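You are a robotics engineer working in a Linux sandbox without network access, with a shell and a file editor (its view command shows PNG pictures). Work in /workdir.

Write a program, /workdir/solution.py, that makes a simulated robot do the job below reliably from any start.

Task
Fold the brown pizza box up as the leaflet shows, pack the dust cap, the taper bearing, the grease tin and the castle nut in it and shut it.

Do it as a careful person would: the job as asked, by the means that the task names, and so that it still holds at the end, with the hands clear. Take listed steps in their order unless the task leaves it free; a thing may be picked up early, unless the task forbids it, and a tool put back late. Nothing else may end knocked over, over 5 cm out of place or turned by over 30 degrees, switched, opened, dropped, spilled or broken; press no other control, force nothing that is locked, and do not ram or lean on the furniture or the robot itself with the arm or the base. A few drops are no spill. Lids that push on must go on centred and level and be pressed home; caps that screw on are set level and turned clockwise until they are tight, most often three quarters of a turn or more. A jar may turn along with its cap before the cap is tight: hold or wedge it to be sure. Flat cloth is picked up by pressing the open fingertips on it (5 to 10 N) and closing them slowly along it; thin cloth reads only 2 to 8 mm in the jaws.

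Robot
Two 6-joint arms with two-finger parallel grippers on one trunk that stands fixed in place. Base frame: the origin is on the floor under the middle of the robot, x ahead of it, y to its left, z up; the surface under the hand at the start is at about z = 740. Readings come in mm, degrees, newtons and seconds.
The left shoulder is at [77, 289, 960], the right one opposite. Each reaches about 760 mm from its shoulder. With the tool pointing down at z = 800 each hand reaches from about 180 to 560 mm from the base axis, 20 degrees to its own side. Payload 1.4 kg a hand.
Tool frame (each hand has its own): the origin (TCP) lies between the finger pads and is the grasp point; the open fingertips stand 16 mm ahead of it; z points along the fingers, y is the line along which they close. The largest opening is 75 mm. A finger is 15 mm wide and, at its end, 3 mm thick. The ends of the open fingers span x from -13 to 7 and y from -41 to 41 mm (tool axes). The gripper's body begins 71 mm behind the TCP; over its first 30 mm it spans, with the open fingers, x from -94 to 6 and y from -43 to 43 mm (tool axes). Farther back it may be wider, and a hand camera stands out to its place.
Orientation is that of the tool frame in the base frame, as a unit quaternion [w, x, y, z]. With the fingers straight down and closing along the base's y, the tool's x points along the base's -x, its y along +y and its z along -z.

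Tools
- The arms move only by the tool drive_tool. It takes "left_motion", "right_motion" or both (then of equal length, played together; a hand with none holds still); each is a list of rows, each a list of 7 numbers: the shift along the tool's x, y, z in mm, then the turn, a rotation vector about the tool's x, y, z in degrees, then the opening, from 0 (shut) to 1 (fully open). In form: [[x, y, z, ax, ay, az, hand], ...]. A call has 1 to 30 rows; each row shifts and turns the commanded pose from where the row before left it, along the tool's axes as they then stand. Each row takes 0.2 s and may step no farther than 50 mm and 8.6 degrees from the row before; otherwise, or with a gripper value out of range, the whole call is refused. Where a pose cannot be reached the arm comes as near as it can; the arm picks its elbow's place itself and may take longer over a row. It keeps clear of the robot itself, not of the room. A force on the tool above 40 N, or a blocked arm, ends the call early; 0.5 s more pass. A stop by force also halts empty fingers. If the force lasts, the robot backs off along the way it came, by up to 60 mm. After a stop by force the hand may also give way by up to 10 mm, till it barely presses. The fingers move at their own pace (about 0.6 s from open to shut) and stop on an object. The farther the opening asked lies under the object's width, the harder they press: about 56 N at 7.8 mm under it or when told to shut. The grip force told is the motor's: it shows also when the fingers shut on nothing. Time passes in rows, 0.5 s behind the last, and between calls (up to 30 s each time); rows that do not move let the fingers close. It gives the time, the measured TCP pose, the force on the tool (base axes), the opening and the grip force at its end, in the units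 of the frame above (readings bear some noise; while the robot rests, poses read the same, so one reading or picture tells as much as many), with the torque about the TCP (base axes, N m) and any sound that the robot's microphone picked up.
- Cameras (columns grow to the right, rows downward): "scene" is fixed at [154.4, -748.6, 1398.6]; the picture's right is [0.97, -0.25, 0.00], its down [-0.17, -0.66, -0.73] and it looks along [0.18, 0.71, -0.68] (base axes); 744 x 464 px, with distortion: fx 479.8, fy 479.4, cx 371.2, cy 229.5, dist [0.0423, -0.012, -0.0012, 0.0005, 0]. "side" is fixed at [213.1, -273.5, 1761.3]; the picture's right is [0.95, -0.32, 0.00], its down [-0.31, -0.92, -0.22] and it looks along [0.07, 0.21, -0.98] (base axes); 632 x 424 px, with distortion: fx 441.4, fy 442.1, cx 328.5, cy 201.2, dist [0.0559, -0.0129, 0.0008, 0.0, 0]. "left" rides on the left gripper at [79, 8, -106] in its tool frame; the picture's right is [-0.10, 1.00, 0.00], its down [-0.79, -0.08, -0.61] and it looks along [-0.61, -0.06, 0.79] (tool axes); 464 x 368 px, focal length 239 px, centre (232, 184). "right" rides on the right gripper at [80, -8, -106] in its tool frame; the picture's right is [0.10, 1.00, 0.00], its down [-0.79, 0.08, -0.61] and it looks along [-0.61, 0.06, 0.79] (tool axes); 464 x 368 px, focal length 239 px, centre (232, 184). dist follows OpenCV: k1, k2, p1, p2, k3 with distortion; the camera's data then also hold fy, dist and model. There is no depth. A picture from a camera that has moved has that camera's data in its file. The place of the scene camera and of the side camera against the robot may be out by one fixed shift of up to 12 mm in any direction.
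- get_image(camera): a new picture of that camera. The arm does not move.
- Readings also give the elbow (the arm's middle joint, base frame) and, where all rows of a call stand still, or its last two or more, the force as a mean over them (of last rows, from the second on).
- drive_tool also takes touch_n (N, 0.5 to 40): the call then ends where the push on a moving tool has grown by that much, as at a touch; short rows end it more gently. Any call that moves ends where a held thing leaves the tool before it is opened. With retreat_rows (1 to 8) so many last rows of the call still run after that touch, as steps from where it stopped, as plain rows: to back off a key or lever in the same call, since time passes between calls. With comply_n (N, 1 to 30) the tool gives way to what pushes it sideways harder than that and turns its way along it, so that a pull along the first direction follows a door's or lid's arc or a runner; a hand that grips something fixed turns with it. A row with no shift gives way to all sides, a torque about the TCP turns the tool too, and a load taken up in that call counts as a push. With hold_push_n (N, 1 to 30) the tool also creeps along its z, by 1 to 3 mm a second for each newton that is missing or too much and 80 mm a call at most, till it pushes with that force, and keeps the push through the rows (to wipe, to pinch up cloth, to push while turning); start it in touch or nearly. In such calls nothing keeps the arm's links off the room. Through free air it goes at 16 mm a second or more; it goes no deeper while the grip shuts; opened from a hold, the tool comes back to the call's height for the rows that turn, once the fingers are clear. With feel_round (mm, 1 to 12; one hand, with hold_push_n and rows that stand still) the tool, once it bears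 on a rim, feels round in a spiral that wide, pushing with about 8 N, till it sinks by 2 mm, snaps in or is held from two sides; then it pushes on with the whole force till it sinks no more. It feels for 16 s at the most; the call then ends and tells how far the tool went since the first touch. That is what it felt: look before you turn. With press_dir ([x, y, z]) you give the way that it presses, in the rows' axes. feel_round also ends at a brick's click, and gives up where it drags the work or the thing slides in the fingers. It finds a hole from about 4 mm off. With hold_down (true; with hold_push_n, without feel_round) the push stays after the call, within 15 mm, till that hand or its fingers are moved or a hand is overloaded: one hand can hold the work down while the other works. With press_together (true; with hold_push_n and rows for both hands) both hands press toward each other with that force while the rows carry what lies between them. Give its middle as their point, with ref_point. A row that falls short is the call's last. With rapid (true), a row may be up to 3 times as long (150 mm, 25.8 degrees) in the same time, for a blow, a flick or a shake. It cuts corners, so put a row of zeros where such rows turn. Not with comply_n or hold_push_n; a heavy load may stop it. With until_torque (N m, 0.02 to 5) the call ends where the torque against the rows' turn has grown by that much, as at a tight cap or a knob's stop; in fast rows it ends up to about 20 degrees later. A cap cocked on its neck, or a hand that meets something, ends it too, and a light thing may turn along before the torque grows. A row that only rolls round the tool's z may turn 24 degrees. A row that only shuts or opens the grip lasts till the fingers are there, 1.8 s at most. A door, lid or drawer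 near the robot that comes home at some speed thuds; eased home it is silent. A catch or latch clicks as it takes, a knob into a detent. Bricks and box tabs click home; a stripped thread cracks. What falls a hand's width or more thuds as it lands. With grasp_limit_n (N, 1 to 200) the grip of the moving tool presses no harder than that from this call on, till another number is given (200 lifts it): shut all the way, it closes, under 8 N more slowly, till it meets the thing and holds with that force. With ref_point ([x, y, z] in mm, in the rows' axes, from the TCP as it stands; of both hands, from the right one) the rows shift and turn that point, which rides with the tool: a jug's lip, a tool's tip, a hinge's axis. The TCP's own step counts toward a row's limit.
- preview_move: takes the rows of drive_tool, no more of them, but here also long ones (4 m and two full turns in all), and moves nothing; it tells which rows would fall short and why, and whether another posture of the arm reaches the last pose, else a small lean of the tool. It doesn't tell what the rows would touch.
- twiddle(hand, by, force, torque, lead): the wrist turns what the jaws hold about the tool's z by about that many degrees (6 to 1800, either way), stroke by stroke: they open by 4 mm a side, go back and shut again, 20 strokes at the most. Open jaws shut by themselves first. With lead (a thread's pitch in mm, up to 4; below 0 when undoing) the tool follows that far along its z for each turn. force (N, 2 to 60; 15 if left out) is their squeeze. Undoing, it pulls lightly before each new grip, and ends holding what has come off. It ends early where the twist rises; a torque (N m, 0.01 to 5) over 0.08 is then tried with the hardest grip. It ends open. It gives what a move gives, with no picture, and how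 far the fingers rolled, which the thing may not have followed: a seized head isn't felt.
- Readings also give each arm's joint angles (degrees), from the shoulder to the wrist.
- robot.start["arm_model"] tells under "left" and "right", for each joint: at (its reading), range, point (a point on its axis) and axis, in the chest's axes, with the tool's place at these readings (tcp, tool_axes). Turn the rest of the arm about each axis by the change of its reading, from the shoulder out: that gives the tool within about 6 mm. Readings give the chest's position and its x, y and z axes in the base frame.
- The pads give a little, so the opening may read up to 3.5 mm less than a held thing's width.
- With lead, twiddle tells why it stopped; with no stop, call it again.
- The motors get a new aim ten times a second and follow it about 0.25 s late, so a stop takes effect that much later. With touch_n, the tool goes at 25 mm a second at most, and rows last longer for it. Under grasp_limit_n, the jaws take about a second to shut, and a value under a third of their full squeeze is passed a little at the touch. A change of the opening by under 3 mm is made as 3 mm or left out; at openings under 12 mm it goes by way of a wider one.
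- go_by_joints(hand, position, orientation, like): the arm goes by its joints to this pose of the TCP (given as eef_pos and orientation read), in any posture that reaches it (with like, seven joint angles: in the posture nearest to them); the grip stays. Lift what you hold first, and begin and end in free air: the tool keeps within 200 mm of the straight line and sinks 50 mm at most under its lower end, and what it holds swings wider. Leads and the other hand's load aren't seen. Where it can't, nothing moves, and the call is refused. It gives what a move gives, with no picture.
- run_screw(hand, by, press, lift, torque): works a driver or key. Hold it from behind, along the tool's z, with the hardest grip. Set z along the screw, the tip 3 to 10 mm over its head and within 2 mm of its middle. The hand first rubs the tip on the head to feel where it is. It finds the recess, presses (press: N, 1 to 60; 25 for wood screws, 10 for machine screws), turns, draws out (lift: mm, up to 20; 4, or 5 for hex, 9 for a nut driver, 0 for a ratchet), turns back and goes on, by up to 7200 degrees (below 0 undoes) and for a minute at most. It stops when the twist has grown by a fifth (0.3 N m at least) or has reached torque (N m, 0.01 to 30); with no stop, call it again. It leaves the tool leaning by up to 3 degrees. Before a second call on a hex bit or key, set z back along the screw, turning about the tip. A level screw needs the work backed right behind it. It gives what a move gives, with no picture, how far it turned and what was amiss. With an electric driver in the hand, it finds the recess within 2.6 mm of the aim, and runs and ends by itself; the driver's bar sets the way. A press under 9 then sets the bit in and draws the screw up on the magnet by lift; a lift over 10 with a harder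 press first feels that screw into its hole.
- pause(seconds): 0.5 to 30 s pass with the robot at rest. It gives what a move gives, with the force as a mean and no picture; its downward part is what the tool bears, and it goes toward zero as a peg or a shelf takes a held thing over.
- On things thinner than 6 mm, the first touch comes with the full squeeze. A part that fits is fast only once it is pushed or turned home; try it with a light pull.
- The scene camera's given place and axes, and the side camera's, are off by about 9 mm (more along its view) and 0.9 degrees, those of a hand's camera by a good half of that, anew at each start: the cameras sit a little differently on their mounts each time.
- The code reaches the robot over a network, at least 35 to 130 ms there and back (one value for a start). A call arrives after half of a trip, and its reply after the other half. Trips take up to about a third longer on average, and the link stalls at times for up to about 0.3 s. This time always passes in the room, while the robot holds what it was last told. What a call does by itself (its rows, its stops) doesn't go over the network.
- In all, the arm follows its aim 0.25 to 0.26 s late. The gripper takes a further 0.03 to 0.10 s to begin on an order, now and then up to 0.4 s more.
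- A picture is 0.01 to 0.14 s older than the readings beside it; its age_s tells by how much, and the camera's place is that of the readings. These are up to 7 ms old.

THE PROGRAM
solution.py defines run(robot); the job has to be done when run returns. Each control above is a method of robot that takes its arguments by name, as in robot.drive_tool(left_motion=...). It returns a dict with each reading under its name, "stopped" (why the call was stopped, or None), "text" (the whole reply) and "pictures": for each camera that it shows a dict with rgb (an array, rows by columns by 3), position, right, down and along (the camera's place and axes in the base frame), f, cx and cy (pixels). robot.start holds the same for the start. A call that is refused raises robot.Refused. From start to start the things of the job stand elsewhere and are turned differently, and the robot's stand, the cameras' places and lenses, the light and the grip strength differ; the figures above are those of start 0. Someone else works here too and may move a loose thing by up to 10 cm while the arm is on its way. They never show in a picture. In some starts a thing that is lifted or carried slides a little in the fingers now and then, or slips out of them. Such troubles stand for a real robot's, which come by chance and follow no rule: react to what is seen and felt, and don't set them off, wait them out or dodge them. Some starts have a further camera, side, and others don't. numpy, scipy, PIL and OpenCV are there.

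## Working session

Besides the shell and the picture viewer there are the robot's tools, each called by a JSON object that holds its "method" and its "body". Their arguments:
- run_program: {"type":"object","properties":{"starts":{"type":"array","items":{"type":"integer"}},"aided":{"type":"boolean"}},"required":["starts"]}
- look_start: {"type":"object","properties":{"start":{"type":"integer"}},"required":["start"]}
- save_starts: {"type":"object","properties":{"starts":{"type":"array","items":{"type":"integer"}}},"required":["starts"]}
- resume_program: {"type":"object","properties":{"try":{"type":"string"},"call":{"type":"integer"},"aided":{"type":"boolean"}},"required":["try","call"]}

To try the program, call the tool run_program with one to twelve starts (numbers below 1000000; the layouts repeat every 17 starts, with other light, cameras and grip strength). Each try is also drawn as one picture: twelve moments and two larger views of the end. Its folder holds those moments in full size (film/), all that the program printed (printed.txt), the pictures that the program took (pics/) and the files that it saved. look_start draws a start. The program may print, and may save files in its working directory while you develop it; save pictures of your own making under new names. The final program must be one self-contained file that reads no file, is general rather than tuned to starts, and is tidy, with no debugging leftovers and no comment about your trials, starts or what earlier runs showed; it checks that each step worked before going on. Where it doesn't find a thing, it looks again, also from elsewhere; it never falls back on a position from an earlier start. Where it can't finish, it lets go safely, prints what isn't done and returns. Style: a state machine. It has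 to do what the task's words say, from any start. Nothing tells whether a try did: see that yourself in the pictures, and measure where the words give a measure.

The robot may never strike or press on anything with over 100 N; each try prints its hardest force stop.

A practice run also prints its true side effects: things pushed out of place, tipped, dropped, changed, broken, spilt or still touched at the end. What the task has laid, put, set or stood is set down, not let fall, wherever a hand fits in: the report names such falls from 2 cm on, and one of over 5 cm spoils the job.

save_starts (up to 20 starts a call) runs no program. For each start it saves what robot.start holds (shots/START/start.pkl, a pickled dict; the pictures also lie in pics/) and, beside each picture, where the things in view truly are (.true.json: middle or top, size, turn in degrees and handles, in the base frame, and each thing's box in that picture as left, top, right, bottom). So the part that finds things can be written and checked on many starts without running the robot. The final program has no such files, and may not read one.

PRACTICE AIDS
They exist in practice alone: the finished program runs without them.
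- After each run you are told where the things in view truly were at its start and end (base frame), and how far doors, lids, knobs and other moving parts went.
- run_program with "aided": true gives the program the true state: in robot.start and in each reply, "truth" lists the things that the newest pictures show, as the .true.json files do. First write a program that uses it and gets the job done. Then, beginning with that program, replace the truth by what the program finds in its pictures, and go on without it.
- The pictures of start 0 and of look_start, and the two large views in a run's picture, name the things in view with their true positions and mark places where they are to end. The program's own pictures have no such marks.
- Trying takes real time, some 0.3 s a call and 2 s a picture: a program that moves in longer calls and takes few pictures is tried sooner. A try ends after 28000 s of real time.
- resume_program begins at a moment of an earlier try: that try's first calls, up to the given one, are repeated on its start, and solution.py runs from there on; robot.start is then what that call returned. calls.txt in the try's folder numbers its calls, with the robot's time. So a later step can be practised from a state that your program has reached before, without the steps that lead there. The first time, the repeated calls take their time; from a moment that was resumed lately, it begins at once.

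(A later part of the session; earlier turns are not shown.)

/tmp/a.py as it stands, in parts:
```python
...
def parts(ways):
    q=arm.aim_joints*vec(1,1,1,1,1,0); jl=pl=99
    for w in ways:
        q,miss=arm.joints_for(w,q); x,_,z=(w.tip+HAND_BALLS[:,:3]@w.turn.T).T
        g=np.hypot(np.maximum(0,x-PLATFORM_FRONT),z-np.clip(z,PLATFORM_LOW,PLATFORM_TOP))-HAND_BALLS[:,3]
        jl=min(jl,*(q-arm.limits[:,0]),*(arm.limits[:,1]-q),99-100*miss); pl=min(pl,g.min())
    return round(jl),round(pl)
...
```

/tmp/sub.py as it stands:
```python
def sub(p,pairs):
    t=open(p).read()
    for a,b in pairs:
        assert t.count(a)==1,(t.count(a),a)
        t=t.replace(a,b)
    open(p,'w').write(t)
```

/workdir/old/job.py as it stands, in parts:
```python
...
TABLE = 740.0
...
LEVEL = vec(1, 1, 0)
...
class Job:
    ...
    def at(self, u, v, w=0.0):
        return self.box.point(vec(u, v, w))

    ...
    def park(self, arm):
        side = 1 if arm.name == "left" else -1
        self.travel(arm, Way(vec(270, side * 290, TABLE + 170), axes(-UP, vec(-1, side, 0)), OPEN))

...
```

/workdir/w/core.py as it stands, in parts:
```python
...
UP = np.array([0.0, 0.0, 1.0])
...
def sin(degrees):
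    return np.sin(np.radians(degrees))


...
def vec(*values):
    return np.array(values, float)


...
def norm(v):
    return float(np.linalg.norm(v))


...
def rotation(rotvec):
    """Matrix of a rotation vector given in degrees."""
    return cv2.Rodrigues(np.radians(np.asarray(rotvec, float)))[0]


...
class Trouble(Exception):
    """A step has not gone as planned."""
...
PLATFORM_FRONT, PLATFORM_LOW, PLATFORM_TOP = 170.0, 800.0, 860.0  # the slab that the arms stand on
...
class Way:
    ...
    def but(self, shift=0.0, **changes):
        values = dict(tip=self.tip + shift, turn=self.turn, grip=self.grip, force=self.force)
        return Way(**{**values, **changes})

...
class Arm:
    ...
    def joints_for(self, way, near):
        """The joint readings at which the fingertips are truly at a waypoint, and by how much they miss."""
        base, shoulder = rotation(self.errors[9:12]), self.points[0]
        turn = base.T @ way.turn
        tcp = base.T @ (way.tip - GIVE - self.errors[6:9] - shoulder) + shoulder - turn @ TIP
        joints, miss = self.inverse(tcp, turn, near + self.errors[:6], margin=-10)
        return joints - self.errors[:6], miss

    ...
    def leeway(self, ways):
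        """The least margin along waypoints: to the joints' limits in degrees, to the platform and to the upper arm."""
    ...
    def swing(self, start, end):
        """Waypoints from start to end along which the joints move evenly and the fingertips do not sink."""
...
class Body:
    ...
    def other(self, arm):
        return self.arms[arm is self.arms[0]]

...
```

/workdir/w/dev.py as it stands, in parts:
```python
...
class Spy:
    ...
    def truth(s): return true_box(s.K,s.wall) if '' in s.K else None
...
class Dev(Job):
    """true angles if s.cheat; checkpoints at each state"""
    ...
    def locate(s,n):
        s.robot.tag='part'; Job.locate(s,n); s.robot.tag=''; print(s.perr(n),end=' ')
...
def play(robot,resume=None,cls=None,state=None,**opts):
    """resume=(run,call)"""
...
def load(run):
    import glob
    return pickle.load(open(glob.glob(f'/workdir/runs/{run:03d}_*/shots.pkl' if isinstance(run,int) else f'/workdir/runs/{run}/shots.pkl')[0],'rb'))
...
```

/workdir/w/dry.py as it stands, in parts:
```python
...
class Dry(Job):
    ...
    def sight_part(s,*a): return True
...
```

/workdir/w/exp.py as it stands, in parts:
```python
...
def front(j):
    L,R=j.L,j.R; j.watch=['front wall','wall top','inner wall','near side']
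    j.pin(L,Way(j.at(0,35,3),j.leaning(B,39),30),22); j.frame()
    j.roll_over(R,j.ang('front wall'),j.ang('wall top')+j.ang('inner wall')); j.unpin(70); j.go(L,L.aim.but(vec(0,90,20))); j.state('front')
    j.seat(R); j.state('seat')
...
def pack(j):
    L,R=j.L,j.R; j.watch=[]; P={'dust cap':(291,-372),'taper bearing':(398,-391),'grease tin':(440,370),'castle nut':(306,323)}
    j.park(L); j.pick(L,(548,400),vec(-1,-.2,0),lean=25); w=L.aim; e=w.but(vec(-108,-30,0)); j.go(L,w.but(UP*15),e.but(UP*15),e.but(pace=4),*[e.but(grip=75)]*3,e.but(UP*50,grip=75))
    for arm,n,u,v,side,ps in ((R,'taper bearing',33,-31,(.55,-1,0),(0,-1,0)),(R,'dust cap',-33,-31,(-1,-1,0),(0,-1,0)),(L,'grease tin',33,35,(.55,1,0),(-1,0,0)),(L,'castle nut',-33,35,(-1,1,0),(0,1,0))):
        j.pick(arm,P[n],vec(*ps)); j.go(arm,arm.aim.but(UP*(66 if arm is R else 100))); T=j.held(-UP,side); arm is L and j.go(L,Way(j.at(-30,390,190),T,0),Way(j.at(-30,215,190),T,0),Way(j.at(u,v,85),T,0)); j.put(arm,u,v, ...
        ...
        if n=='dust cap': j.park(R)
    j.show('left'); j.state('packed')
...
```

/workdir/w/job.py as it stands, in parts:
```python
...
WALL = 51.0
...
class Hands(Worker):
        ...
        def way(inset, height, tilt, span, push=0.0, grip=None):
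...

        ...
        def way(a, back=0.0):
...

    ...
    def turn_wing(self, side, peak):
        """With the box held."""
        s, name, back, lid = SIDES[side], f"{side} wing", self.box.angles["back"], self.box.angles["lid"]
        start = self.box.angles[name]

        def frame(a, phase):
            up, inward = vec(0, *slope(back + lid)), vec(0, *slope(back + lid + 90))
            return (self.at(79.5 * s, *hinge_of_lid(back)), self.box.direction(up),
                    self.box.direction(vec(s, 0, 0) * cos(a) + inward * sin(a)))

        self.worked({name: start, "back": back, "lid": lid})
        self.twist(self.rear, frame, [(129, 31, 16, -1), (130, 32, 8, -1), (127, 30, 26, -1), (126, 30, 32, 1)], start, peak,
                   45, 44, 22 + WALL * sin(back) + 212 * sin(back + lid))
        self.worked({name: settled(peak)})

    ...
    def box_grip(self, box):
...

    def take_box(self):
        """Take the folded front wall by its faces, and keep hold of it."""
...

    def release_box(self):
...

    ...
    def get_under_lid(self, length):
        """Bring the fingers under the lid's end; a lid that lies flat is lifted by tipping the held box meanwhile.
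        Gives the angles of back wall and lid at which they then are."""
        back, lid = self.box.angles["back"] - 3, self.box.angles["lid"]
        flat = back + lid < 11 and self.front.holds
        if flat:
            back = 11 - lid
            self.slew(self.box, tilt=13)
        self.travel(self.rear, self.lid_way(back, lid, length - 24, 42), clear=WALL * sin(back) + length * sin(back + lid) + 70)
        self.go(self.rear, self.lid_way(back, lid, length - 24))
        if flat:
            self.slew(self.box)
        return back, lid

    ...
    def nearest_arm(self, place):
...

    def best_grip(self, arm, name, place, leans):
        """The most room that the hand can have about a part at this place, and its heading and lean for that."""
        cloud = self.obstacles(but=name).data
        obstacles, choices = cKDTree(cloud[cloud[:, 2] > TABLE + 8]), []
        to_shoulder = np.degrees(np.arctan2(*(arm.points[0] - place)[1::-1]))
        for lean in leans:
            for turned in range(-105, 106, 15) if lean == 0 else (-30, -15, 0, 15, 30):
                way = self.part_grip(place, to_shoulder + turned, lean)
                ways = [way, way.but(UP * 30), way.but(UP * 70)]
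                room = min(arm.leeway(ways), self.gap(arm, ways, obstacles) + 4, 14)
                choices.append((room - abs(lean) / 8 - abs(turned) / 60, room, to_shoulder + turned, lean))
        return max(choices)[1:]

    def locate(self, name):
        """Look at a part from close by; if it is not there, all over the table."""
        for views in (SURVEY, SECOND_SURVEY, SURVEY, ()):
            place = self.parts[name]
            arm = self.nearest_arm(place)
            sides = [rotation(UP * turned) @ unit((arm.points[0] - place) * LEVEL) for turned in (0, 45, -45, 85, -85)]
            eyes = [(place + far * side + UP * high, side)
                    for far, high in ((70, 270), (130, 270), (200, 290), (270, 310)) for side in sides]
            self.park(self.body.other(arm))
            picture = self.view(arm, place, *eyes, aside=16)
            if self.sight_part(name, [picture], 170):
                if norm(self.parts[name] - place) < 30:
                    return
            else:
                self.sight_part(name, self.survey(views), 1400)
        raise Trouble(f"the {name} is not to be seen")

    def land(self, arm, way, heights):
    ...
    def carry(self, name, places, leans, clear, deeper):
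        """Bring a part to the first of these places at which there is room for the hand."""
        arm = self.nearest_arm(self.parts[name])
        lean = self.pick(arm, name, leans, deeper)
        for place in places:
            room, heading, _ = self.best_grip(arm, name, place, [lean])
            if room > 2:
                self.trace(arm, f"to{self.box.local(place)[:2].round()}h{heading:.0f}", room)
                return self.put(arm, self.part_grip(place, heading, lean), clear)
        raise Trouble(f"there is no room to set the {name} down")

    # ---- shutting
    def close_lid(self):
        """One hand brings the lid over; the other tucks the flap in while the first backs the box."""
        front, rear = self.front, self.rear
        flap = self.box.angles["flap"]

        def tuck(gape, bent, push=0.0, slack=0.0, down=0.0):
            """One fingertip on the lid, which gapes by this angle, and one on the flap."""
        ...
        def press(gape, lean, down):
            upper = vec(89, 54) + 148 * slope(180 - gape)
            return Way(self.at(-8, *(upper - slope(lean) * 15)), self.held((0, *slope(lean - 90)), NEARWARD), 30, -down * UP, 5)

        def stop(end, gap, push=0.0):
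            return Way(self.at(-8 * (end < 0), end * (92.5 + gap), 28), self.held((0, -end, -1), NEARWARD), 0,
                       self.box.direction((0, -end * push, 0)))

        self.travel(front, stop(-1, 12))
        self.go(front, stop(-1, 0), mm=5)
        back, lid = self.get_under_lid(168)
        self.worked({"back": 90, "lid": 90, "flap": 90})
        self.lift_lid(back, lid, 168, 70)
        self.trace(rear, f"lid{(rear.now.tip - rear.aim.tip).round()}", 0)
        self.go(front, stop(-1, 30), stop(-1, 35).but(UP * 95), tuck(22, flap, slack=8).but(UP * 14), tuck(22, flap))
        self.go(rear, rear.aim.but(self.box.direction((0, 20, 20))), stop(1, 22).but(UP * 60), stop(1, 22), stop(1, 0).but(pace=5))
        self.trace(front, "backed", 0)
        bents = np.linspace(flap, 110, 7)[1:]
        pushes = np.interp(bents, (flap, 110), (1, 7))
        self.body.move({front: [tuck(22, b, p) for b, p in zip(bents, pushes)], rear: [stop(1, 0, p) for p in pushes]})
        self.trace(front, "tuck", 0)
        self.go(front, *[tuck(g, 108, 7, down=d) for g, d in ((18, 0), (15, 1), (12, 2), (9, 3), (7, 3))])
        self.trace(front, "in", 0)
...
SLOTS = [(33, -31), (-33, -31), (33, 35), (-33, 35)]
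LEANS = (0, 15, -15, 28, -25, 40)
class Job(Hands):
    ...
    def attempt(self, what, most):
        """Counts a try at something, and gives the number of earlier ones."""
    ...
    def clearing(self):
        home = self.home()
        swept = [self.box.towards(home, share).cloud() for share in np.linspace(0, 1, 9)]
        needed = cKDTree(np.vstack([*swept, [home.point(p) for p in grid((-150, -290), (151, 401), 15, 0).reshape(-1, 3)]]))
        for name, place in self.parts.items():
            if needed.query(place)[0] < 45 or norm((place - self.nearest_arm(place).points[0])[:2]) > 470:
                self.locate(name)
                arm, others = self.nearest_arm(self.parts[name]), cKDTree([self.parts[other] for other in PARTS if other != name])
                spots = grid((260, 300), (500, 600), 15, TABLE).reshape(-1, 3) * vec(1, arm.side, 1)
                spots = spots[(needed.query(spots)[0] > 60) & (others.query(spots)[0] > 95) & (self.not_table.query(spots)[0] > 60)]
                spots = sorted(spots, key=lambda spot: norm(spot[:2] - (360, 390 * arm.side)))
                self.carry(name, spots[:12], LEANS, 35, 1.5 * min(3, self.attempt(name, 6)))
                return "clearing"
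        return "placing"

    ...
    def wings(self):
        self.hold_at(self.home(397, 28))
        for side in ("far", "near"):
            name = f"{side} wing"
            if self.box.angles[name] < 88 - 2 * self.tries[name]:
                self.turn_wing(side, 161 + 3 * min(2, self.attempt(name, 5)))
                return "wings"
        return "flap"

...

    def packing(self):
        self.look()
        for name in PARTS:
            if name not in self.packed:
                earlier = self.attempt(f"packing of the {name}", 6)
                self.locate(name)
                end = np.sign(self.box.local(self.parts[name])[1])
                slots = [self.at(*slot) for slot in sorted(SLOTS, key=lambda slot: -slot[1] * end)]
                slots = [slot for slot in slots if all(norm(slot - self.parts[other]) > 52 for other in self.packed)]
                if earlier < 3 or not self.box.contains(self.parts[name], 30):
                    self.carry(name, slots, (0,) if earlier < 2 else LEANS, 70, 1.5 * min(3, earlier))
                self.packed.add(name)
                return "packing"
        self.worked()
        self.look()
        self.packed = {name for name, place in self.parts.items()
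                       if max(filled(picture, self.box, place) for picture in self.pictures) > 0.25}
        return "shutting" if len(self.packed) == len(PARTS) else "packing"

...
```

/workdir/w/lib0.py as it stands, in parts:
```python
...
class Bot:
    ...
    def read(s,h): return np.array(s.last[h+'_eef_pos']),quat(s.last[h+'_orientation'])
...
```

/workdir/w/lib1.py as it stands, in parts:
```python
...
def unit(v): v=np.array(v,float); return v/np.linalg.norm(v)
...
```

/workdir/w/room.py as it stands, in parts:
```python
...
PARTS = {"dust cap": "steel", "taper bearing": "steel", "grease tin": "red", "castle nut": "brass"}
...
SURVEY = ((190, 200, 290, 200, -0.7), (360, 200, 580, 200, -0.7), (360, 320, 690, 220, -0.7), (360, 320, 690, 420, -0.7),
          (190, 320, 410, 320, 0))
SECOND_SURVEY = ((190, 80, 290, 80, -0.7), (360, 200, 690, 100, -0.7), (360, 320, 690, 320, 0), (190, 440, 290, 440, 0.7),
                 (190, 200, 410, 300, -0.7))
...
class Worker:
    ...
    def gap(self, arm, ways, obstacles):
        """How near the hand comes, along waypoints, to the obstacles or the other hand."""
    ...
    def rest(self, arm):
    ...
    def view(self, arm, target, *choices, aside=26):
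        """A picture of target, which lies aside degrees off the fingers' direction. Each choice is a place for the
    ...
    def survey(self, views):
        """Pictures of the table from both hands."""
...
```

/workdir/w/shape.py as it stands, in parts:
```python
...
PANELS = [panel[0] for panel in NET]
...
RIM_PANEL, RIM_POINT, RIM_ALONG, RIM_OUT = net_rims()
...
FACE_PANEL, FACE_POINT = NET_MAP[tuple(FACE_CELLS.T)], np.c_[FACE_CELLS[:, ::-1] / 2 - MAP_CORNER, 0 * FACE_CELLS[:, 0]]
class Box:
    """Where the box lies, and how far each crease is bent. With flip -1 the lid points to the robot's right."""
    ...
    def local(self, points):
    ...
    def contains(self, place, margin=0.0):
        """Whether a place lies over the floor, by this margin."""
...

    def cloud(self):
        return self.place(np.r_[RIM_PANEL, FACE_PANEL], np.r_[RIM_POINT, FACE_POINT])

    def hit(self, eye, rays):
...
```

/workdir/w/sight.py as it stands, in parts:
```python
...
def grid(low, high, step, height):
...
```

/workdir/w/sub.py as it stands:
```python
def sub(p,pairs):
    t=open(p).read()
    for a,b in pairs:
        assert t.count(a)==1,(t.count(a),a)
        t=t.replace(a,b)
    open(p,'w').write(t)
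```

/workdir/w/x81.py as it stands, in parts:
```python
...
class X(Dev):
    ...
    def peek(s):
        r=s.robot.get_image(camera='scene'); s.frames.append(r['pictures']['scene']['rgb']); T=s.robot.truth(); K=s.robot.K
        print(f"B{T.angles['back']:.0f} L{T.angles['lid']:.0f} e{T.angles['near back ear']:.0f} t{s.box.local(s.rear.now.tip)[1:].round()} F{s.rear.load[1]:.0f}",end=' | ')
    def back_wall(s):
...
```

```bash
cd /workdir; python3 - <<'EOF'
exec(open('/workdir/w/sub.py').read())
sub('/workdir/w/job.py',[
('''        """Look at a part from close by; if it is not there, all over the table."""
        for views in (SURVEY, SECOND_SURVEY, SURVEY, ()):
            place = self.parts[name]
            arm = self.nearest_arm(place)
            sides = [rotation(UP * turned) @ unit((arm.points[0] - place) * LEVEL) for turned in (0, 45, -45, 85, -85)]
            eyes = [(place + far * side + UP * high, side)
                    for far, high in ((70, 270), (130, 270), (200, 290), (270, 310)) for side in sides]
            self.park(self.body.other(arm))
            picture = self.view(arm, place, *eyes, aside=16)
            if self.sight_part(name, [picture], 170):
                if norm(self.parts[name] - place) < 30:
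                    return
            else:
                self.sight_part(name, self.survey(views), 1400)
        raise Trouble(f"the {name} is not to be seen")
''','''        """Look at a part from close by; if it is not there, from other sides and all over the table, until it is
        seen twice at one place."""
        for first, views in enumerate(((), SURVEY, SECOND_SURVEY, SURVEY, ())):
            place = self.parts[name]
            arm = self.nearest_arm(place)
            sides = [rotation(UP * turned) @ unit((arm.points[0] - place) * LEVEL)
                     for turned in np.roll((0, 45, -45, 85, -85), -first)]
            eyes = [(np.maximum(place + far * side + UP * high, (PLATFORM_FRONT + 20, -np.inf, 0)), side)
                    for far, high in ((70, 270), (130, 270), (200, 290), (270, 310)) for side in sides]
            self.park(self.body.other(arm))
            seen = (self.sight_part(name, [self.view(arm, place, *eyes, aside=16)], 170)
                    or views and self.sight_part(name, self.survey(views), 1400))
            if seen and norm(self.parts[name] - place) < 30:
                return
        raise Trouble(f"the {name} is not to be seen")
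'''),
('''        raise Trouble(f"there is no room to set the {name} down")
''','''        raise Trouble(f"there is no room to set the {name} down")

    def set_aside(self, name, needed, deeper):
        """Bring a part to a bare spot within easy reach, away from the needed places."""
        arm, others = self.nearest_arm(self.parts[name]), cKDTree([self.parts[other] for other in PARTS if other != name])
        spots = grid((275, 300), (500, 600), 15, TABLE).reshape(-1, 3) * vec(1, arm.side, 1)
        spots = spots[(needed.query(spots)[0] > 60) & (others.query(spots)[0] > 95) & (self.not_table.query(spots)[0] > 60)]
        self.carry(name, sorted(spots, key=lambda spot: norm(spot[:2] - (360, 390 * arm.side)))[:12], LEANS, 35, deeper)
'''),
('''                arm, others = self.nearest_arm(self.parts[name]), cKDTree([self.parts[other] for other in PARTS if other != name])
                spots = grid((260, 300), (500, 600), 15, TABLE).reshape(-1, 3) * vec(1, arm.side, 1)
                spots = spots[(needed.query(spots)[0] > 60) & (others.query(spots)[0] > 95) & (self.not_table.query(spots)[0] > 60)]
                spots = sorted(spots, key=lambda spot: norm(spot[:2] - (360, 390 * arm.side)))
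                self.carry(name, spots[:12], LEANS, 35, 1.5 * min(3, self.attempt(name, 6)))
''','''                self.set_aside(name, needed, 1.5 * min(3, self.attempt(name, 6)))
'''),
('''                earlier = self.attempt(f"packing of the {name}", 6)
                self.locate(name)
                end = np.sign(self.box.local(self.parts[name])[1])
                slots = [self.at(*slot) for slot in sorted(SLOTS, key=lambda slot: -slot[1] * end)]
                slots = [slot for slot in slots if all(norm(slot - self.parts[other]) > 52 for other in self.packed)]
                if earlier < 3 or not self.box.contains(self.parts[name], 30):
                    self.carry(name, slots, (0,) if earlier < 2 else LEANS, 70, 1.5 * min(3, earlier))
                self.packed.add(name)
                return "packing"
''','''                self.pack(name)
                return "packing"
'''),
('''    def packing(self):
''','''    def pack(self, name):
        """A part that the upright hand cannot take is set aside first; one that has fallen into the box is set down anew."""
        self.locate(name)
        place, earlier = self.parts[name], self.attempt(f"packing of the {name}", 8)
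        inside, deeper = self.box.contains(place), 1.5 * min(3, earlier)
        room = self.best_grip(self.nearest_arm(place), name, place, (0,))[0]
        if room < 2 and not inside:
            return self.set_aside(name, cKDTree(self.box.cloud()), deeper)
        slots = [self.at(*slot) for slot in sorted(SLOTS, key=lambda slot: -slot[1] * self.box.local(place)[1])]
        slots = [slot for slot in slots if all(norm(slot - self.parts[other]) > 52 for other in self.packed)]
        if earlier < 4 or not inside:
            self.carry(name, slots + [place] * inside, (0,) if room > 0 else LEANS, 70, deeper)
        self.packed.add(name)

    def packing(self):
'''),
('''        cloud = self.obstacles(but=name).data
        obstacles, choices = cKDTree(cloud[cloud[:, 2] > TABLE + 8]), []
''','''        cloud = np.vstack([self.obstacles(box=False, but=name).data, self.box.cloud(but=("back", "lid"))])
        obstacles, choices = cKDTree(cloud[cloud[:, 2] > TABLE + 8]), []
'''),
('''        """The most room that the hand can have about a part at this place, and its heading and lean for that."""''',
'''        """The most room that the hand can have about a part at this place, and its heading and lean for that.
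        The open lid does not count, as it yields."""'''),
])
sub('/workdir/w/shape.py',[
('''    def cloud(self):
        return self.place(np.r_[RIM_PANEL, FACE_PANEL], np.r_[RIM_POINT, FACE_POINT])
''','''    def cloud(self, but=()):
        """Points all over the card, but for the named panels."""
        numbers, flat = np.r_[RIM_PANEL, FACE_PANEL], np.r_[RIM_POINT, FACE_POINT]
        return self.place(numbers, flat)[~np.isin(numbers, [PANELS.index(name) for name in but])]
'''),
])
EOF
cat > /tmp/w.py <<'EOF'
import sys; sys.path.insert(0,'/workdir/w')
from dev import *
class Stop(Exception): pass
for run,call in (('091_start44',75),('073_start19',None),('068_start3',None)):
  D=load(run); call=call or max(D['points'])
  for back,lid in ((38,15),(41,17),(42,22),(44,27)):
    keep,*_=pickle.loads(D['points'][call]); j=Dev.__new__(Dev); j.__dict__.update(keep); j.parts={}; j.state=''
    j.box=Box(397,-59,28,1,{**dict.fromkeys(("near","far","near front ear","far front ear","front","top","inner","near back ear","far back ear"),90),'back':back,'lid':lid})
    for a,w in ((j.front,j.box_grip(j.box)),(j.rear,j.rest(j.rear).but(grip=0))):
        a.aim_joints=a.joints=a.joints_for(w,a.aim_joints*vec(1,1,1,1,1,0))[0]; a.aim=w
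    j.front.holds='box'; j.front.width=8
    def travel(arm,way,clear):
        ob=j.obstacles(); out=[]; start=arm.aim
        for up,down in ((0,0),(30,30),(90,0),(0,90),(70,70)):
            lifted=start.but(UP*max(0,TABLE+clear+up-start.tip[2])); above=way.but(UP*max(0,TABLE+clear+down-way.tip[2]))
            path=[lifted,*[s.but(grip=way.grip) for s in arm.swing(lifted,above)]]
            out.append(f'{3*arm.leeway(path[1:]):.0f}/{j.gap(arm,path[1:-1],ob):.0f}')
        print(run,back,lid,way.tip.round(),round(clear),round(arm.leeway([way]),1),out); raise Stop
    j.travel=travel
    try: j.turn_wing('far',161)
    except Stop: pass
    except Trouble as t: print(t)
EOF
export OMP_NUM_THREADS=1 OPENBLAS_NUM_THREADS=1; timeout 550 python3 /tmp/w.py 2>&1 | cut -c1-230
```

```text
091_start44 38 15 [396. 204. 910.] 223 28.1 ['33/50', '13/71', '-16/61', '-12/80', '-15/98']
091_start44 41 17 [403. 191. 920.] 235 24.1 ['25/53', '4/74', '-23/65', '-30/91', '-24/99']
091_start44 42 22 [410. 177. 930.] 247 18.7 ['16/57', '-5/77', '-27/69', '-15635/99', '-2141/99']
091_start44 44 27 [415. 157. 941.] 258 20.4 ['12/57', '-9/78', '-26/67', '-24593/99', '-3547/99']
073_start19 38 15 [396. 204. 910.] 223 22.9 ['22/50', '1/71', '-28/61', '-29/80', '-28/99']
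073_start19 41 17 [403. 191. 920.] 235 18.7 ['13/53', '-8/74', '-34/65', '-2867/92', '-38/99']
073_start19 42 22 [410. 177. 930.] 247 13.1 ['1/57', '-22/77', '-38/69', '-27918/99', '-9395/99']
073_start19 44 27 [415. 157. 941.] 258 15.0 ['1/57', '-21/78', '-37/67', '-27077/99', '-16133/99']
Traceback (most recent call last):
  File "/tmp/w.py", line 20, in <module>
    try: j.turn_wing('far',161)
         ~~~~~~~~~~~^^^^^^^^^^^
  File "/workdir/w/job.py", line 327, in turn_wing
    self.twist(self.rear, frame, [(129, 31, 16, -1), (130, 32, 8, -1), (127, 30, 26, -1), (126, 30, 32, 1)], start, peak,
    ~~~~~~~~~~^^^^^^^^^^^^^^^^^^^^^^^^^^^^^^^^^^^^^^^^^^^^^^^^^^^^^^^^^^^^^^^^^^^^^^^^^^^^^^^^^^^^^^^^^^^^^^^^^^^^^^^^^^^
  File "/workdir/w/job.py", line 277, in twist
    hold, lead = choice = max(((hold, lead) for hold in holds for lead in (0, 12, 24)), key=merit)
                          ~~~^^^^^^^^^^^^^^^^^^^^^^^^^^^^^^^^^^^^^^^^^^^^^^^^^^^^^^^^^^^^^^^^^^^^^
  File "/workdir/w/job.py", line 274, in merit
    margin = min(arm.leeway([back(ways[0])] + ways), self.gap(arm, ways, obstacles), 12)
                 ~~~~~~~~~~^^^^^^^^^^^^^^^^^^^^^^^^
  File "/workdir/w/core.py", line 231, in leeway
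    *(gaps - HAND_BALLS[:, 3] - self.berth) / 2, *(z - HAND_BALLS[:, 3] - TABLE) / 1.5)
                                ^^^^^^^^^^
AttributeError: 'Arm' object has no attribute 'berth'
```

```bash
cd /workdir; python3 - <<'EOF'
exec(open('/workdir/w/sub.py').read())
sub('/workdir/w/job.py',[
('45, 44, 22 + WALL * sin(back) + 212 * sin(back + lid))','45, 44, WALL * sin(back) + 212 * sin(back + lid))'),
])
s=open('/tmp/w.py').read().replace(",('068_start3',None)","").replace("for back,lid in ((38,15),(41,17),(42,22),(44,27)):","for back,lid,side in [(*a,s) for s in ('far','near') for a in ((38,15),(42,22),(44,27))]:").replace("turn_wing('far'","turn_wing(side").replace("(30,30),(90,0),(0,90),(70,70)","(30,30),(90,0)")
open('/tmp/w.py','w').write(s)
EOF
export OMP_NUM_THREADS=1 OPENBLAS_NUM_THREADS=1; timeout 550 python3 /tmp/w.py 2>&1 | cut -c1-230;  (timeout 500 python3 w/dry.py 8 10 > /tmp/d1.txt 2>&1 & timeout 500 python3 w/dry.py 2 4 > /tmp/d2.txt 2>&1; wait); cat /tmp/d1.txt /tmp/d2.txt | cut -c1-200
```

```text
091_start44 38 15 [396. 204. 910.] 201 28.1 ['48/37', '28/55', '-1/51']
091_start44 42 22 [410. 177. 930.] 225 18.7 ['31/46', '11/62', '-21/56']
091_start44 44 27 [415. 157. 941.] 236 20.4 ['27/47', '7/62', '-24/52']
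091_start44 38 15 [183.  92. 912.] 201 20.8 ['60/8', '39/18', '4/10']
091_start44 42 22 [194.  62. 930.] 225 40.1 ['39/6', '19/26', '-17/15']
091_start44 44 27 [204.  44. 939.] 236 35.5 ['30/5', '9/33', '-23/21']
073_start19 38 15 [396. 204. 910.] 201 22.9 ['36/37', '16/55', '-12/51']
073_start19 42 22 [410. 177. 930.] 225 13.1 ['16/47', '-5/62', '-33/56']
073_start19 44 27 [415. 157. 941.] 236 15.0 ['16/47', '-5/62', '-35/52']
073_start19 38 15 [183.  92. 912.] 201 20.0 ['50/9', '29/20', '-7/12']
073_start19 42 22 [194.  62. 930.] 225 39.3 ['29/5', '8/28', '-28/16']
073_start19 44 27 [204.  44. 939.] 236 33.2 ['19/5', '-1/34', '-33/22']

!The box is folded, packed and shut. 8 t 1224 calls 452 pics 89 cpu 33 {'heave gap': -2, 'rock gap': -2} ['dust cap', 'taper bearing', 'castle nut']

!The box is folded, packed and shut. 10 t 1220 calls 455 pics 89 cpu 31 {'heave gap': -2, 'rock gap': -2} ['taper bearing', 'grease tin', 'castle nut']

!The box is folded, packed and shut. 2 t 1205 calls 452 pics 89 cpu 31 {'heave gap': -2, 'rock gap': -3} ['dust cap', 'taper bearing', 'castle nut']

!The box is folded, packed and shut. 4 t 1253 calls 467 pics 90 cpu 31 {'heave gap': -2, 'rock gap': -2} ['dust cap', 'taper bearing', 'grease tin', 'castle nut']
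```

```bash
cd /workdir; python3 - <<'EOF'
exec(open('/workdir/w/sub.py').read())
sub('/workdir/w/job.py',[
('45, 44, WALL * sin(back) + 212 * sin(back + lid))','45, 44, 22 * (side == "near") + WALL * sin(back) + 212 * sin(back + lid))'),
])
EOF
cat > solution.py <<'EOF'
import sys; sys.path.insert(0,'/workdir/w')
from dev import *
def run(robot): play(robot, verbose=('pick',))
EOF
```

```text
(no output)
```

{"method": "run_program", "body": {"starts": [42,44], "aided": true}}

```text
start 42: the program ran to its end; ended at 1566 s after 664 calls; force stops 0; side effects: none; picture: runs/094_start42/film.png
truly, at the start (base frame, mm): brown pizza box middle [310.0, 134.0, 741.0], turned 6.0 degrees; dust cap middle [244.0, -224.0, 749.0], turned -77.0 degrees; brown pizza box inside top [310.0, 135.0, 743.0], turned 6.0 degrees; taper bearing middle [537.0, -282.0, 749.0], turned 155.0 degrees; grease tin middle [256.0, 552.0, 749.0], turned -93.0 degrees; castle nut middle [469.0, 321.0, 749.0], turned 14.0 degrees; brown pizza box wall top middle [325.0, -9.0, 741.0], turned to -0.0 degrees (shut 90.0, open 0.0); brown pizza box back wall middle [298.0, 248.0, 741.0], turned to -0.0 degrees (shut 90.0, open 0.0); brown pizza box front wall middle [322.0, 19.0, 741.0], turned to -0.0 degrees (shut 90.0, open 0.0); brown pizza box left front ear middle [214.0, 8.0, 741.0], turned to -0.0 degrees (shut 90.0, open 0.0); brown pizza box inner wall middle [329.0, -38.0, 741.0], turned to -0.0 degrees (shut 90.0, open 0.0); brown pizza box lid middle [286.0, 357.0, 741.0], turned to 0.0 degrees (shut 90.0, open 0.0); brown pizza box right back ear middle [407.0, 259.0, 741.0], turned to 0.0 degrees (shut 90.0, open 0.0); brown pizza box right lid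 wing middle [385.0, 371.0, 741.0], turned to 0.0 degrees (shut 90.0, open 0.0); brown pizza box left lid wing middle [187.0, 349.0, 741.0], turned to 0.0 degrees (shut 90.0, open 0.0); brown pizza box left back ear middle [189.0, 235.0, 741.0], turned to 0.0 degrees (shut 90.0, open 0.0)
truly, at the end (base frame, mm): brown pizza box middle [389.0, -62.0, 741.0], turned -4.0 degrees; dust cap middle [418.0, -95.0, 752.0], turned 49.0 degrees; brown pizza box inside top [389.0, -61.0, 743.0], turned -4.0 degrees; taper bearing middle [356.0, -93.0, 752.0], turned -83.0 degrees; grease tin middle [426.0, -21.0, 753.0], turned 68.0 degrees; brown pizza box wall top middle [384.0, -148.0, 793.0], turned to 90.5 degrees (shut 90.0, open 0.0); brown pizza box left front ear middle [329.0, -144.0, 767.0], turned to 89.6 degrees (shut 90.0, open 0.0); brown pizza box front wall middle [383.0, -151.0, 767.0], turned to 89.4 degrees (shut 90.0, open 0.0); brown pizza box inner wall middle [384.0, -144.0, 767.0], turned to 88.7 degrees (shut 90.0, open 0.0); brown pizza box lid flap middle [384.0, -140.0, 771.0], turned to 87.2 degrees (shut 90.0, open 0.0); brown pizza box right front ear middle [438.0, -152.0, 767.0], turned to 89.6 degrees (shut 90.0, open 0.0); brown pizza box left side middle [306.0, -57.0, 767.0], turned to 90.1 degrees (shut 90.0, open 0.0); brown pizza box left lid wing middle [311.0, -53.0, 773.0], turned to 91.2 degrees (shut 90.0, open 0.0); brown pizza box lid middle [390.0, -55.0, 792.0], turned to 92.5 degrees (shut 90.0, open 0.0); brown pizza box left back ear middle [340.0, 27.0, 767.0], turned to 89.5 degrees (shut 90.0, open 0.0); brown pizza box right lid wing middle [469.0, -64.0, 773.0], turned to 91.1 degrees (shut 90.0, open 0.0)
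truly, parts that move: brown pizza box wall top turns from 90 (shut) to 0 (open) degrees: -0 at the start, -0.2 to 98.3 on the way, 90.5 at the end; brown pizza box back wall turns from 90 (shut) to 0 (open) degrees: -0 at the start, -2.3 to 90.5 on the way, 87.5 at the end; brown pizza box front wall turns from 90 (shut) to 0 (open) degrees: -0 at the start, -0.4 to 90.6 on the way, 89.4 at the end; brown pizza box left front ear turns from 90 (shut) to 0 (open) degrees: -0 at the start, -74 to 152.5 on the way, 89.6 at the end; brown pizza box inner wall turns from 90 (shut) to 0 (open) degrees: -0 at the start, -0 to 100.6 on the way, 88.7 at the end; brown pizza box lid turns from 90 (shut) to 0 (open) degrees: 0 at the start, -1 to 92.5 on the way, 92.5 at the end; brown pizza box right back ear turns from 90 (shut) to 0 (open) degrees: 0 at the start, -74.9 to 152.2 on the way, 89.5 at the end; brown pizza box right lid wing turns from 90 (shut) to 0 (open) degrees: 0 at the start, 0 to 158.1 on the way, 91.1 at the end

#0 finding t0 cal20 edge 164 foot 396 cap-1,3 bea-0,2 tin1,-10 nut2,0 
#75 clearing t135 nut2,-1 pick0(0 w0 F1) 
!clearing: the castle nut is not in the jaws nut3,1 pick0(-1 w34 F1) cap-4,3 pick-25(2 w50 F2) bea1,3 pick0(1 w49 F0) 
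#131 placing t231 [142 307 132 7] [170 374 -36 1] [194 377 -53 2] cal40 
#237 sides t450 [255 N10] [293 N93 nf-40 nb-40] [314 F16] [351 F93 ff-41 fb-41] 
#351 ears t691 [388 N90 nf88 F90 ff88+3] [425 N91 nb88 F91 fb88] 
#425 front_wall t948 [448 W13 T1+6 I0-8] >heard: click, click 
#470 back_wall t1076 [480 371 -49 3] >the right forearm leant on something, up to 5 N >the right forearm leant on something, up to 4 N >the right forearm leant on something, up to 5 N [501 B36 L30] 
#501 wings t1154 [516 B32 L30 fw92] [531 B28-2 L30+2 nw92] 
#531 flap t1250 [540 390 -62 -2] [554 L22 fl62] 
#555 packing t1316 cap-1,3 pick0(-1 w51 F3) bea-2,3 pick0(-2 w49 F-0) tin2,4 pick0(11 w53 F3) nut2,2 pick0(7 w34 F2) [624 391 -60 -3] 
#624 shutting t1457 [650 B88 L92 fl87+18] [664 B88 L92-5 fl87+18] 
!The box is folded, packed and shut. 
end #664 t1566 cpu154

start 44: the program ran to its end; ended at 1548 s after 672 calls; force stops 0; side effects: none; picture: runs/094_start44/film.png
truly, at the start (base frame, mm): brown pizza box middle [290.0, -5.0, 741.0], turned 18.0 degrees; dust cap middle [380.0, -444.0, 749.0], turned 38.0 degrees; brown pizza box inside top [290.0, -3.0, 743.0], turned 18.0 degrees; taper bearing middle [220.0, -367.0, 749.0], turned -127.0 degrees; grease tin middle [408.0, 328.0, 749.0], turned 16.0 degrees; castle nut middle [522.0, 99.0, 749.0], turned 3.0 degrees; brown pizza box wall top middle [334.0, -141.0, 741.0], turned to -0.0 degrees (shut 90.0, open 0.0); brown pizza box front wall middle [325.0, -114.0, 741.0], turned to -0.0 degrees (shut 90.0, open 0.0); brown pizza box inner wall middle [343.0, -169.0, 741.0], turned to -0.0 degrees (shut 90.0, open 0.0); brown pizza box left front ear middle [221.0, -148.0, 741.0], turned to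 -0.0 degrees (shut 90.0, open 0.0); brown pizza box lid flap middle [189.0, 308.0, 741.0], turned to 0.0 degrees (shut 90.0, open 0.0); brown pizza box right lid wing middle [314.0, 242.0, 741.0], turned to 0.0 degrees (shut 90.0, open 0.0); brown pizza box right front ear middle [430.0, -80.0, 741.0], turned to -0.0 degrees (shut 90.0, open 0.0); brown pizza box left side middle [186.0, -39.0, 741.0], turned to -0.0 degrees (shut 90.0, open 0.0); brown pizza box lid middle [221.0, 209.0, 741.0], turned to -0.0 degrees (shut 90.0, open 0.0); brown pizza box right side middle [394.0, 29.0, 741.0], turned to -0.0 degrees (shut 90.0, open 0.0)
truly, at the end (base frame, mm): brown pizza box middle [385.0, -70.0, 741.0], turned -4.0 degrees; brown pizza box inside top [385.0, -68.0, 743.0], turned -4.0 degrees; taper bearing middle [356.0, -97.0, 752.0], turned -113.0 degrees; grease tin middle [421.0, -36.0, 753.0], turned -123.0 degrees; castle nut middle [354.0, -32.0, 752.0], turned -112.0 degrees; brown pizza box wall top middle [380.0, -156.0, 792.0], turned to 90.8 degrees (shut 90.0, open 0.0); brown pizza box left front ear middle [325.0, -152.0, 767.0], turned to 89.6 degrees (shut 90.0, open 0.0); brown pizza box front wall middle [379.0, -159.0, 767.0], turned to 89.4 degrees (shut 90.0, open 0.0); brown pizza box lid flap middle [380.0, -147.0, 774.0], turned to 87.8 degrees (shut 90.0, open 0.0); brown pizza box inner wall middle [380.0, -152.0, 767.0], turned to 88.4 degrees (shut 90.0, open 0.0); brown pizza box right front ear middle [434.0, -159.0, 767.0], turned to 89.6 degrees (shut 90.0, open 0.0); brown pizza box left lid wing middle [306.0, -61.0, 774.0], turned to 91.1 degrees (shut 90.0, open 0.0); brown pizza box left side middle [301.0, -65.0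, 767.0], turned to 90.4 degrees (shut 90.0, open 0.0); brown pizza box lid middle [385.0, -63.0, 794.0], turned to 91.8 degrees (shut 90.0, open 0.0); brown pizza box left back ear middle [335.0, 19.0, 767.0], turned to 89.5 degrees (shut 90.0, open 0.0); brown pizza box right lid wing middle [464.0, -71.0, 774.0], turned to 90.9 degrees (shut 90.0, open 0.0)
truly, parts that move: brown pizza box wall top turns from 90 (shut) to 0 (open) degrees: -0 at the start, -0 to 98.4 on the way, 90.8 at the end; brown pizza box front wall turns from 90 (shut) to 0 (open) degrees: -0 at the start, -0.1 to 90.5 on the way, 89.4 at the end; brown pizza box inner wall turns from 90 (shut) to 0 (open) degrees: -0 at the start, -0 to 100.5 on the way, 88.4 at the end; brown pizza box left front ear turns from 90 (shut) to 0 (open) degrees: -0 at the start, -76.5 to 151.7 on the way, 89.6 at the end; brown pizza box lid flap turns from 90 (shut) to 0 (open) degrees: 0 at the start, -18.3 to 112 on the way, 87.8 at the end; brown pizza box right lid wing turns from 90 (shut) to 0 (open) degrees: 0 at the start, 0 to 158.3 on the way, 90.9 at the end; brown pizza box right front ear turns from 90 (shut) to 0 (open) degrees: -0 at the start, -73.1 to 152.5 on the way, 89.6 at the end; brown pizza box left side turns from 90 (shut) to 0 (open) degrees: -0 at the start, -0 to 160.3 on the way, 90.4 at the end

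#0 finding t0 cal17 edge 182 foot 600 cap-3,3 bea1,2 tin5,-1 nut1,2 
#75 clearing t129 bea-2,2 pick-25(2 w47 F3) nut0,-2 pick0(1 w34 F2) tin2,-0 pick0(-0 w53 F0) 
#118 placing t203 [128 294 1 19] [156 371 -42 0] [182 374 -54 1] cal37 
#225 sides t413 [242 N10] [280 N94 nf-42 nb-42] [301 F15] [337 F93 ff-39 fb-39] 
#337 ears t653 [373 N89 nf88+3 F91 ff88+2] [408 N91 nb88 F91 fb88] 
#408 front_wall t903 [430 W14] >heard: click, click 
#451 back_wall t1028 [461 377 -54 1] [482 e3,3,0.8 B41 L21] 
#482 wings t1105 [497 B38 L22 fw92] [512 B33 L21 nw92] 
#512 flap t1200 [521 390 -60 -2] [535 e4,1,0.2 B6 L18 fl63] 
#536 packing t1265 cap-0,2 pick0(-3 w50 F2) bea-4,2 pick0(-3 w49 F1) 
!packing: stopped in row 8 (right hand): the held thing left the tool [574 391 -59 -2] bea-3,1 pick0(0 w48 F2) tin3,1 pick0(0 w53 F5) nut1,1 pick0(-0 w34 F4) [632 392 -59 -2] 
#632 shutting t1439 [658 B88 L91 fl88+11 nb90-4] [672 B88 L92 fl88+12 nb90-4 fb90-5] 
!The box is folded, packed and shut. 
end #672 t1548 cpu152
```

```bash
cd /workdir; cat > w/x95.py <<'EOF'
from dev import *
class X(Dev):
    drops={}
    def land(s,arm,way,heights):
        go=s.go; print('land',end=' ')
        def g(a,w,**k): go(a,w,**k); print(f'{w.tip[2]-way.tip[2]:.0f}:{a.now.tip[2]-way.tip[2]:.0f}/F{a.load[2]:.0f}',end=' ')
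        s.go=g
        try: return Dev.land(s,arm,way,heights)
        finally: del s.go
    def locate(s,n):
        Dev.locate(s,n); T=s.robot.truth(); print('\n',n,'truly',T.local(np.array(s.robot.K[n]['centre'])).round(),f"B{T.angles['back']:.0f} L{T.angles['lid']:.0f}",end=' ')
    def put(s,arm,way,clear):
        if arm.holds in s.drops:
            w=way.but(tip=s.at(*s.drops.pop(arm.holds)),grip=0); s.travel(arm,w,clear); name=arm.holds; arm.holds=None
            s.go(arm,*[w.but(grip=75)]*4); s.parts[name]=w.tip*LEVEL+TABLE*UP; raise Trouble('released')
        Dev.put(s,arm,way,clear)
EOF
cat > solution.py <<'EOF'
import sys; sys.path.insert(0,'/workdir/w')
from x95 import *
def run(robot): play(robot, resume=('094_start42',555), cls=X, PATIENCE=14, drops={'dust cap':(0,-72,72),'taper bearing':(-45,-45,70),'grease tin':(0,200,135),'castle nut':(10,120,110)})
EOF
```

```text
(no output)
```

{"method": "resume_program", "body": {"try": "094_start42", "call": 555, "aided": true}}

```text
start 42: the program ran to its end; ended at 1782 s after 225 calls; force stops 1, the hardest at 40 N; side effects: kit dust cap was dropped, not set down; kit bearing was dropped, not set down; dust cap was let fall 6 cm into its place; taper bearing was let fall 6 cm into its place; picture: runs/095_start42/film.png
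truly, at the start (base frame, mm): brown pizza box middle [310.0, 134.0, 741.0], turned 6.0 degrees; dust cap middle [244.0, -224.0, 749.0], turned -77.0 degrees; brown pizza box inside top [310.0, 135.0, 743.0], turned 6.0 degrees; taper bearing middle [537.0, -282.0, 749.0], turned 155.0 degrees; grease tin middle [256.0, 552.0, 749.0], turned -93.0 degrees; castle nut middle [469.0, 321.0, 749.0], turned 14.0 degrees; brown pizza box wall top middle [325.0, -9.0, 741.0], turned to -0.0 degrees (shut 90.0, open 0.0); brown pizza box back wall middle [298.0, 248.0, 741.0], turned to -0.0 degrees (shut 90.0, open 0.0); brown pizza box front wall middle [322.0, 19.0, 741.0], turned to -0.0 degrees (shut 90.0, open 0.0); brown pizza box left front ear middle [214.0, 8.0, 741.0], turned to -0.0 degrees (shut 90.0, open 0.0); brown pizza box inner wall middle [329.0, -38.0, 741.0], turned to -0.0 degrees (shut 90.0, open 0.0); brown pizza box lid middle [286.0, 357.0, 741.0], turned to 0.0 degrees (shut 90.0, open 0.0); brown pizza box right back ear middle [407.0, 259.0, 741.0], turned to 0.0 degrees (shut 90.0, open 0.0); brown pizza box right lid wing middle [385.0, 371.0, 741.0], turned to 0.0 degrees (shut 90.0, open 0.0); brown pizza box left lid wing middle [187.0, 349.0, 741.0], turned to 0.0 degrees (shut 90.0, open 0.0); brown pizza box left back ear middle [189.0, 235.0, 741.0], turned to 0.0 degrees (shut 90.0, open 0.0)
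truly, at the end (base frame, mm): brown pizza box middle [385.0, -82.0, 741.0], turned 2.0 degrees; dust cap middle [426.0, -117.0, 752.0], turned 22.0 degrees; taper bearing middle [361.0, -109.0, 752.0], turned -77.0 degrees; grease tin middle [422.0, -45.0, 753.0], turned -49.0 degrees; brown pizza box wall top middle [388.0, -168.0, 793.0], turned to 86.7 degrees (shut 90.0, open 0.0); brown pizza box left front ear middle [333.0, -169.0, 767.0], turned to 89.6 degrees (shut 90.0, open 0.0); brown pizza box front wall middle [388.0, -171.0, 767.0], turned to 89.4 degrees (shut 90.0, open 0.0); brown pizza box lid flap middle [387.0, -159.0, 773.0], turned to 87.8 degrees (shut 90.0, open 0.0); brown pizza box inner wall middle [388.0, -164.0, 768.0], turned to 92.5 degrees (shut 90.0, open 0.0); brown pizza box right front ear middle [443.0, -166.0, 767.0], turned to 89.6 degrees (shut 90.0, open 0.0); brown pizza box left lid wing middle [306.0, -81.0, 774.0], turned to 90.7 degrees (shut 90.0, open 0.0); brown pizza box left side middle [301.0, -84.0, 767.0], turned to 90.0 degrees (shut 90.0, open 0.0); brown pizza box lid middle [385.0, -75.0, 793.0], turned to 91.8 degrees (shut 90.0, open 0.0); brown pizza box right lid wing middle [465.0, -76.0, 774.0], turned to 90.2 degrees (shut 90.0, open 0.0); brown pizza box right side middle [470.0, -79.0, 767.0], turned to 89.2 degrees (shut 90.0, open 0.0); brown pizza box left back ear middle [327.0, 3.0, 767.0], turned to 89.5 degrees (shut 90.0, open 0.0)
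truly, parts that move: brown pizza box wall top turns from 90 (shut) to 0 (open) degrees: -0 at the start, -0.2 to 98.3 on the way, 86.7 at the end; brown pizza box back wall turns from 90 (shut) to 0 (open) degrees: -0 at the start, -2.3 to 90.4 on the way, 87.5 at the end; brown pizza box front wall turns from 90 (shut) to 0 (open) degrees: -0 at the start, -0.4 to 90.6 on the way, 89.4 at the end; brown pizza box left front ear turns from 90 (shut) to 0 (open) degrees: -0 at the start, -74 to 152.5 on the way, 89.6 at the end; brown pizza box inner wall turns from 90 (shut) to 0 (open) degrees: -0 at the start, -0 to 100.6 on the way, 92.5 at the end; brown pizza box lid turns from 90 (shut) to 0 (open) degrees: 0 at the start, -1 to 91.8 on the way, 91.8 at the end; brown pizza box right back ear turns from 90 (shut) to 0 (open) degrees: 0 at the start, -74.9 to 152.2 on the way, 89.5 at the end; brown pizza box right lid wing turns from 90 (shut) to 0 (open) degrees: 0 at the start, 0 to 158.1 on the way, 90.2 at the end

#555 packing t1316 cap-1,2 
 dust cap truly [  -6. -362.    9.] B3 L22 land 14:14/F2 6:7/F2 3:3/F2 1:2/F1 -1:-1/F1 
!packing: released [580 391 -61 -3] cap-0,3 
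 dust cap truly [ -3. -30.  12.] B3 L22 land 14:16/F1 6:8/F2 3:5/F1 1:3/F2 -1:0/F2 land 4:7/F1 0:3/F1 bea-1,4 
 taper bearing truly [ -96. -402.    9.] B3 L22 land 14:16/F1 6:8/F2 3:6/F1 1:3/F2 -1:1/F2 
!packing: released [621 391 -60 -3] bea-5,-3 
 taper bearing truly [-41. -43.  12.] B3 L22 land 14:16/F1 6:9/F2 3:6/F2 1:5/F2 -1:2/F2 land 4:5/F0 0:1/F2 tin3,4 
 grease tin truly [-164.  604.    9.] B3 L22 land 14:16/F3 6:8/F3 3:5/F2 1:3/F2 -1:2/F2 
!packing: released [660 390 -61 -2 B0-7 L3+11] tin3,0 
 grease tin truly [  4. 204.  16.] B-0 L3 land 14:16/F1 6:7/F2 3:4/F2 1:3/F1 -1:1/F3 land 4:6/F-1 0:1/F0 nut2,2 
 castle nut truly [-17. 555.   9.] B1 L5 land 14:18/F1 6:9/F2 3:6/F1 1:4/F2 -1:3/F2 >heard: thud 
!packing: released [700 390 -60 -3 B1-6 L6+5] nut-1,1 
 castle nut truly [ 13. 117.  13.] B0 L6 land 14:15/F2 6:9/F2 3:5/F2 1:3/F2 -1:1/F4 land 4:6/F1 0:2/F1 [724 390 -61 -3 B1-5 fb76+11] 
#724 shutting t1637 
!shutting: stopped in row 3 (left hand):  at 40 N [740 389 -77 2 fb76+9] [766 B87+2 L90 fl89+12 fb89-5] [780 B87 L92-2 fl88+14 fb90-5] 
!The box is folded, packed and shut. 
end #780 t1782 cpu25
```

```bash
cd /workdir; awk 'NR>=555 && NR<=625{printf "%s:%.1f%s ",$1,$2-p,substr($4,1,1)} {p=$2}' runs/094_start42/calls.txt; python3 - <<'EOF'
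exec(open('/workdir/w/sub.py').read())
sub('/workdir/w/job.py',[
('''        flat = back + lid < 11 and self.front.holds
        if flat:
            back = 11 - lid
''','''        flat = back + lid < 11
        if flat:
            back = 11 - lid
            self.take_box()
'''),
('''a lid that lies flat is lifted by tipping the held box meanwhile.''','''a lid that lies flat is lifted by tipping the box meanwhile.'''),
('''        self.travel(front, stop(-1, 12))
        self.go(front, stop(-1, 0), mm=5)
        back, lid = self.get_under_lid(168)
''','''        back, lid = self.get_under_lid(168)
        self.release_box()
        self.travel(front, stop(-1, 12))
        self.go(front, stop(-1, 0), mm=5)
'''),
])
EOF
wc -l runs/095_start42/calls.txt; sed -n '722,726p' runs/095_start42/calls.txt; cat > solution.py <<'EOF'
import sys; sys.path.insert(0,'/workdir/w')
from dev import *
def run(robot): play(robot, resume=('095_start42',724), state='shutting', verbose=('all',))
EOF
grep -n "cls.__new__" w/dev.py | cut -c1-80
```

```text
555:9.8d 556:3.3d 557:0.0g 558:2.7d 559:1.0d 560:0.9d 561:0.8d 562:0.8d 563:0.8d 564:2.1d 565:1.4d 566:6.6d 567:1.0d 568:0.7d 569:1.8d 570:6.4d 571:0.1g 572:3.3d 573:1.0d 574:1.0d 575:0.7d 576:0.8d 577:0.8d 578:2.2d 579:1.3d 580:6.8d 581:1.1d 582:1.0d 583:0.8d 584:2.0d 585:3.8d 586:4.4d 587:0.1g 588:3.3d 589:0.9d 590:1.0d 591:0.8d 592:0.8d 593:0.7d 594:2.0d 595:1.4d 596:8.1d 597:4.3d 598:1.0d 599:1.8d 600:6.7d 601:2.4d 602:0.0g 603:2.7d 604:1.0d 605:1.0d 606:0.7d 607:0.8d 608:0.8d 609:2.8d 610:1.3d 611:7.4d 612:3.6d 613:1.0d 614:1.8d 615:3.2d 616:0.0g 617:3.7d 618:0.0g 619:2.4d 620:0.1g 621:3.2d 622:3.6d 623:0.1g 624:3.2d 625:4.7d 780 runs/095_start42/calls.txt
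722 1634.3 s drive_tool
723 1634.4 s get_image
724 1636.6 s drive_tool
725 1641.2 s drive_tool
726 1642.4 s drive_tool
80:        import gzip; f=f'/workdir/runs/{resume[0]}/points.pkl.gz'; D=pickle.l
```

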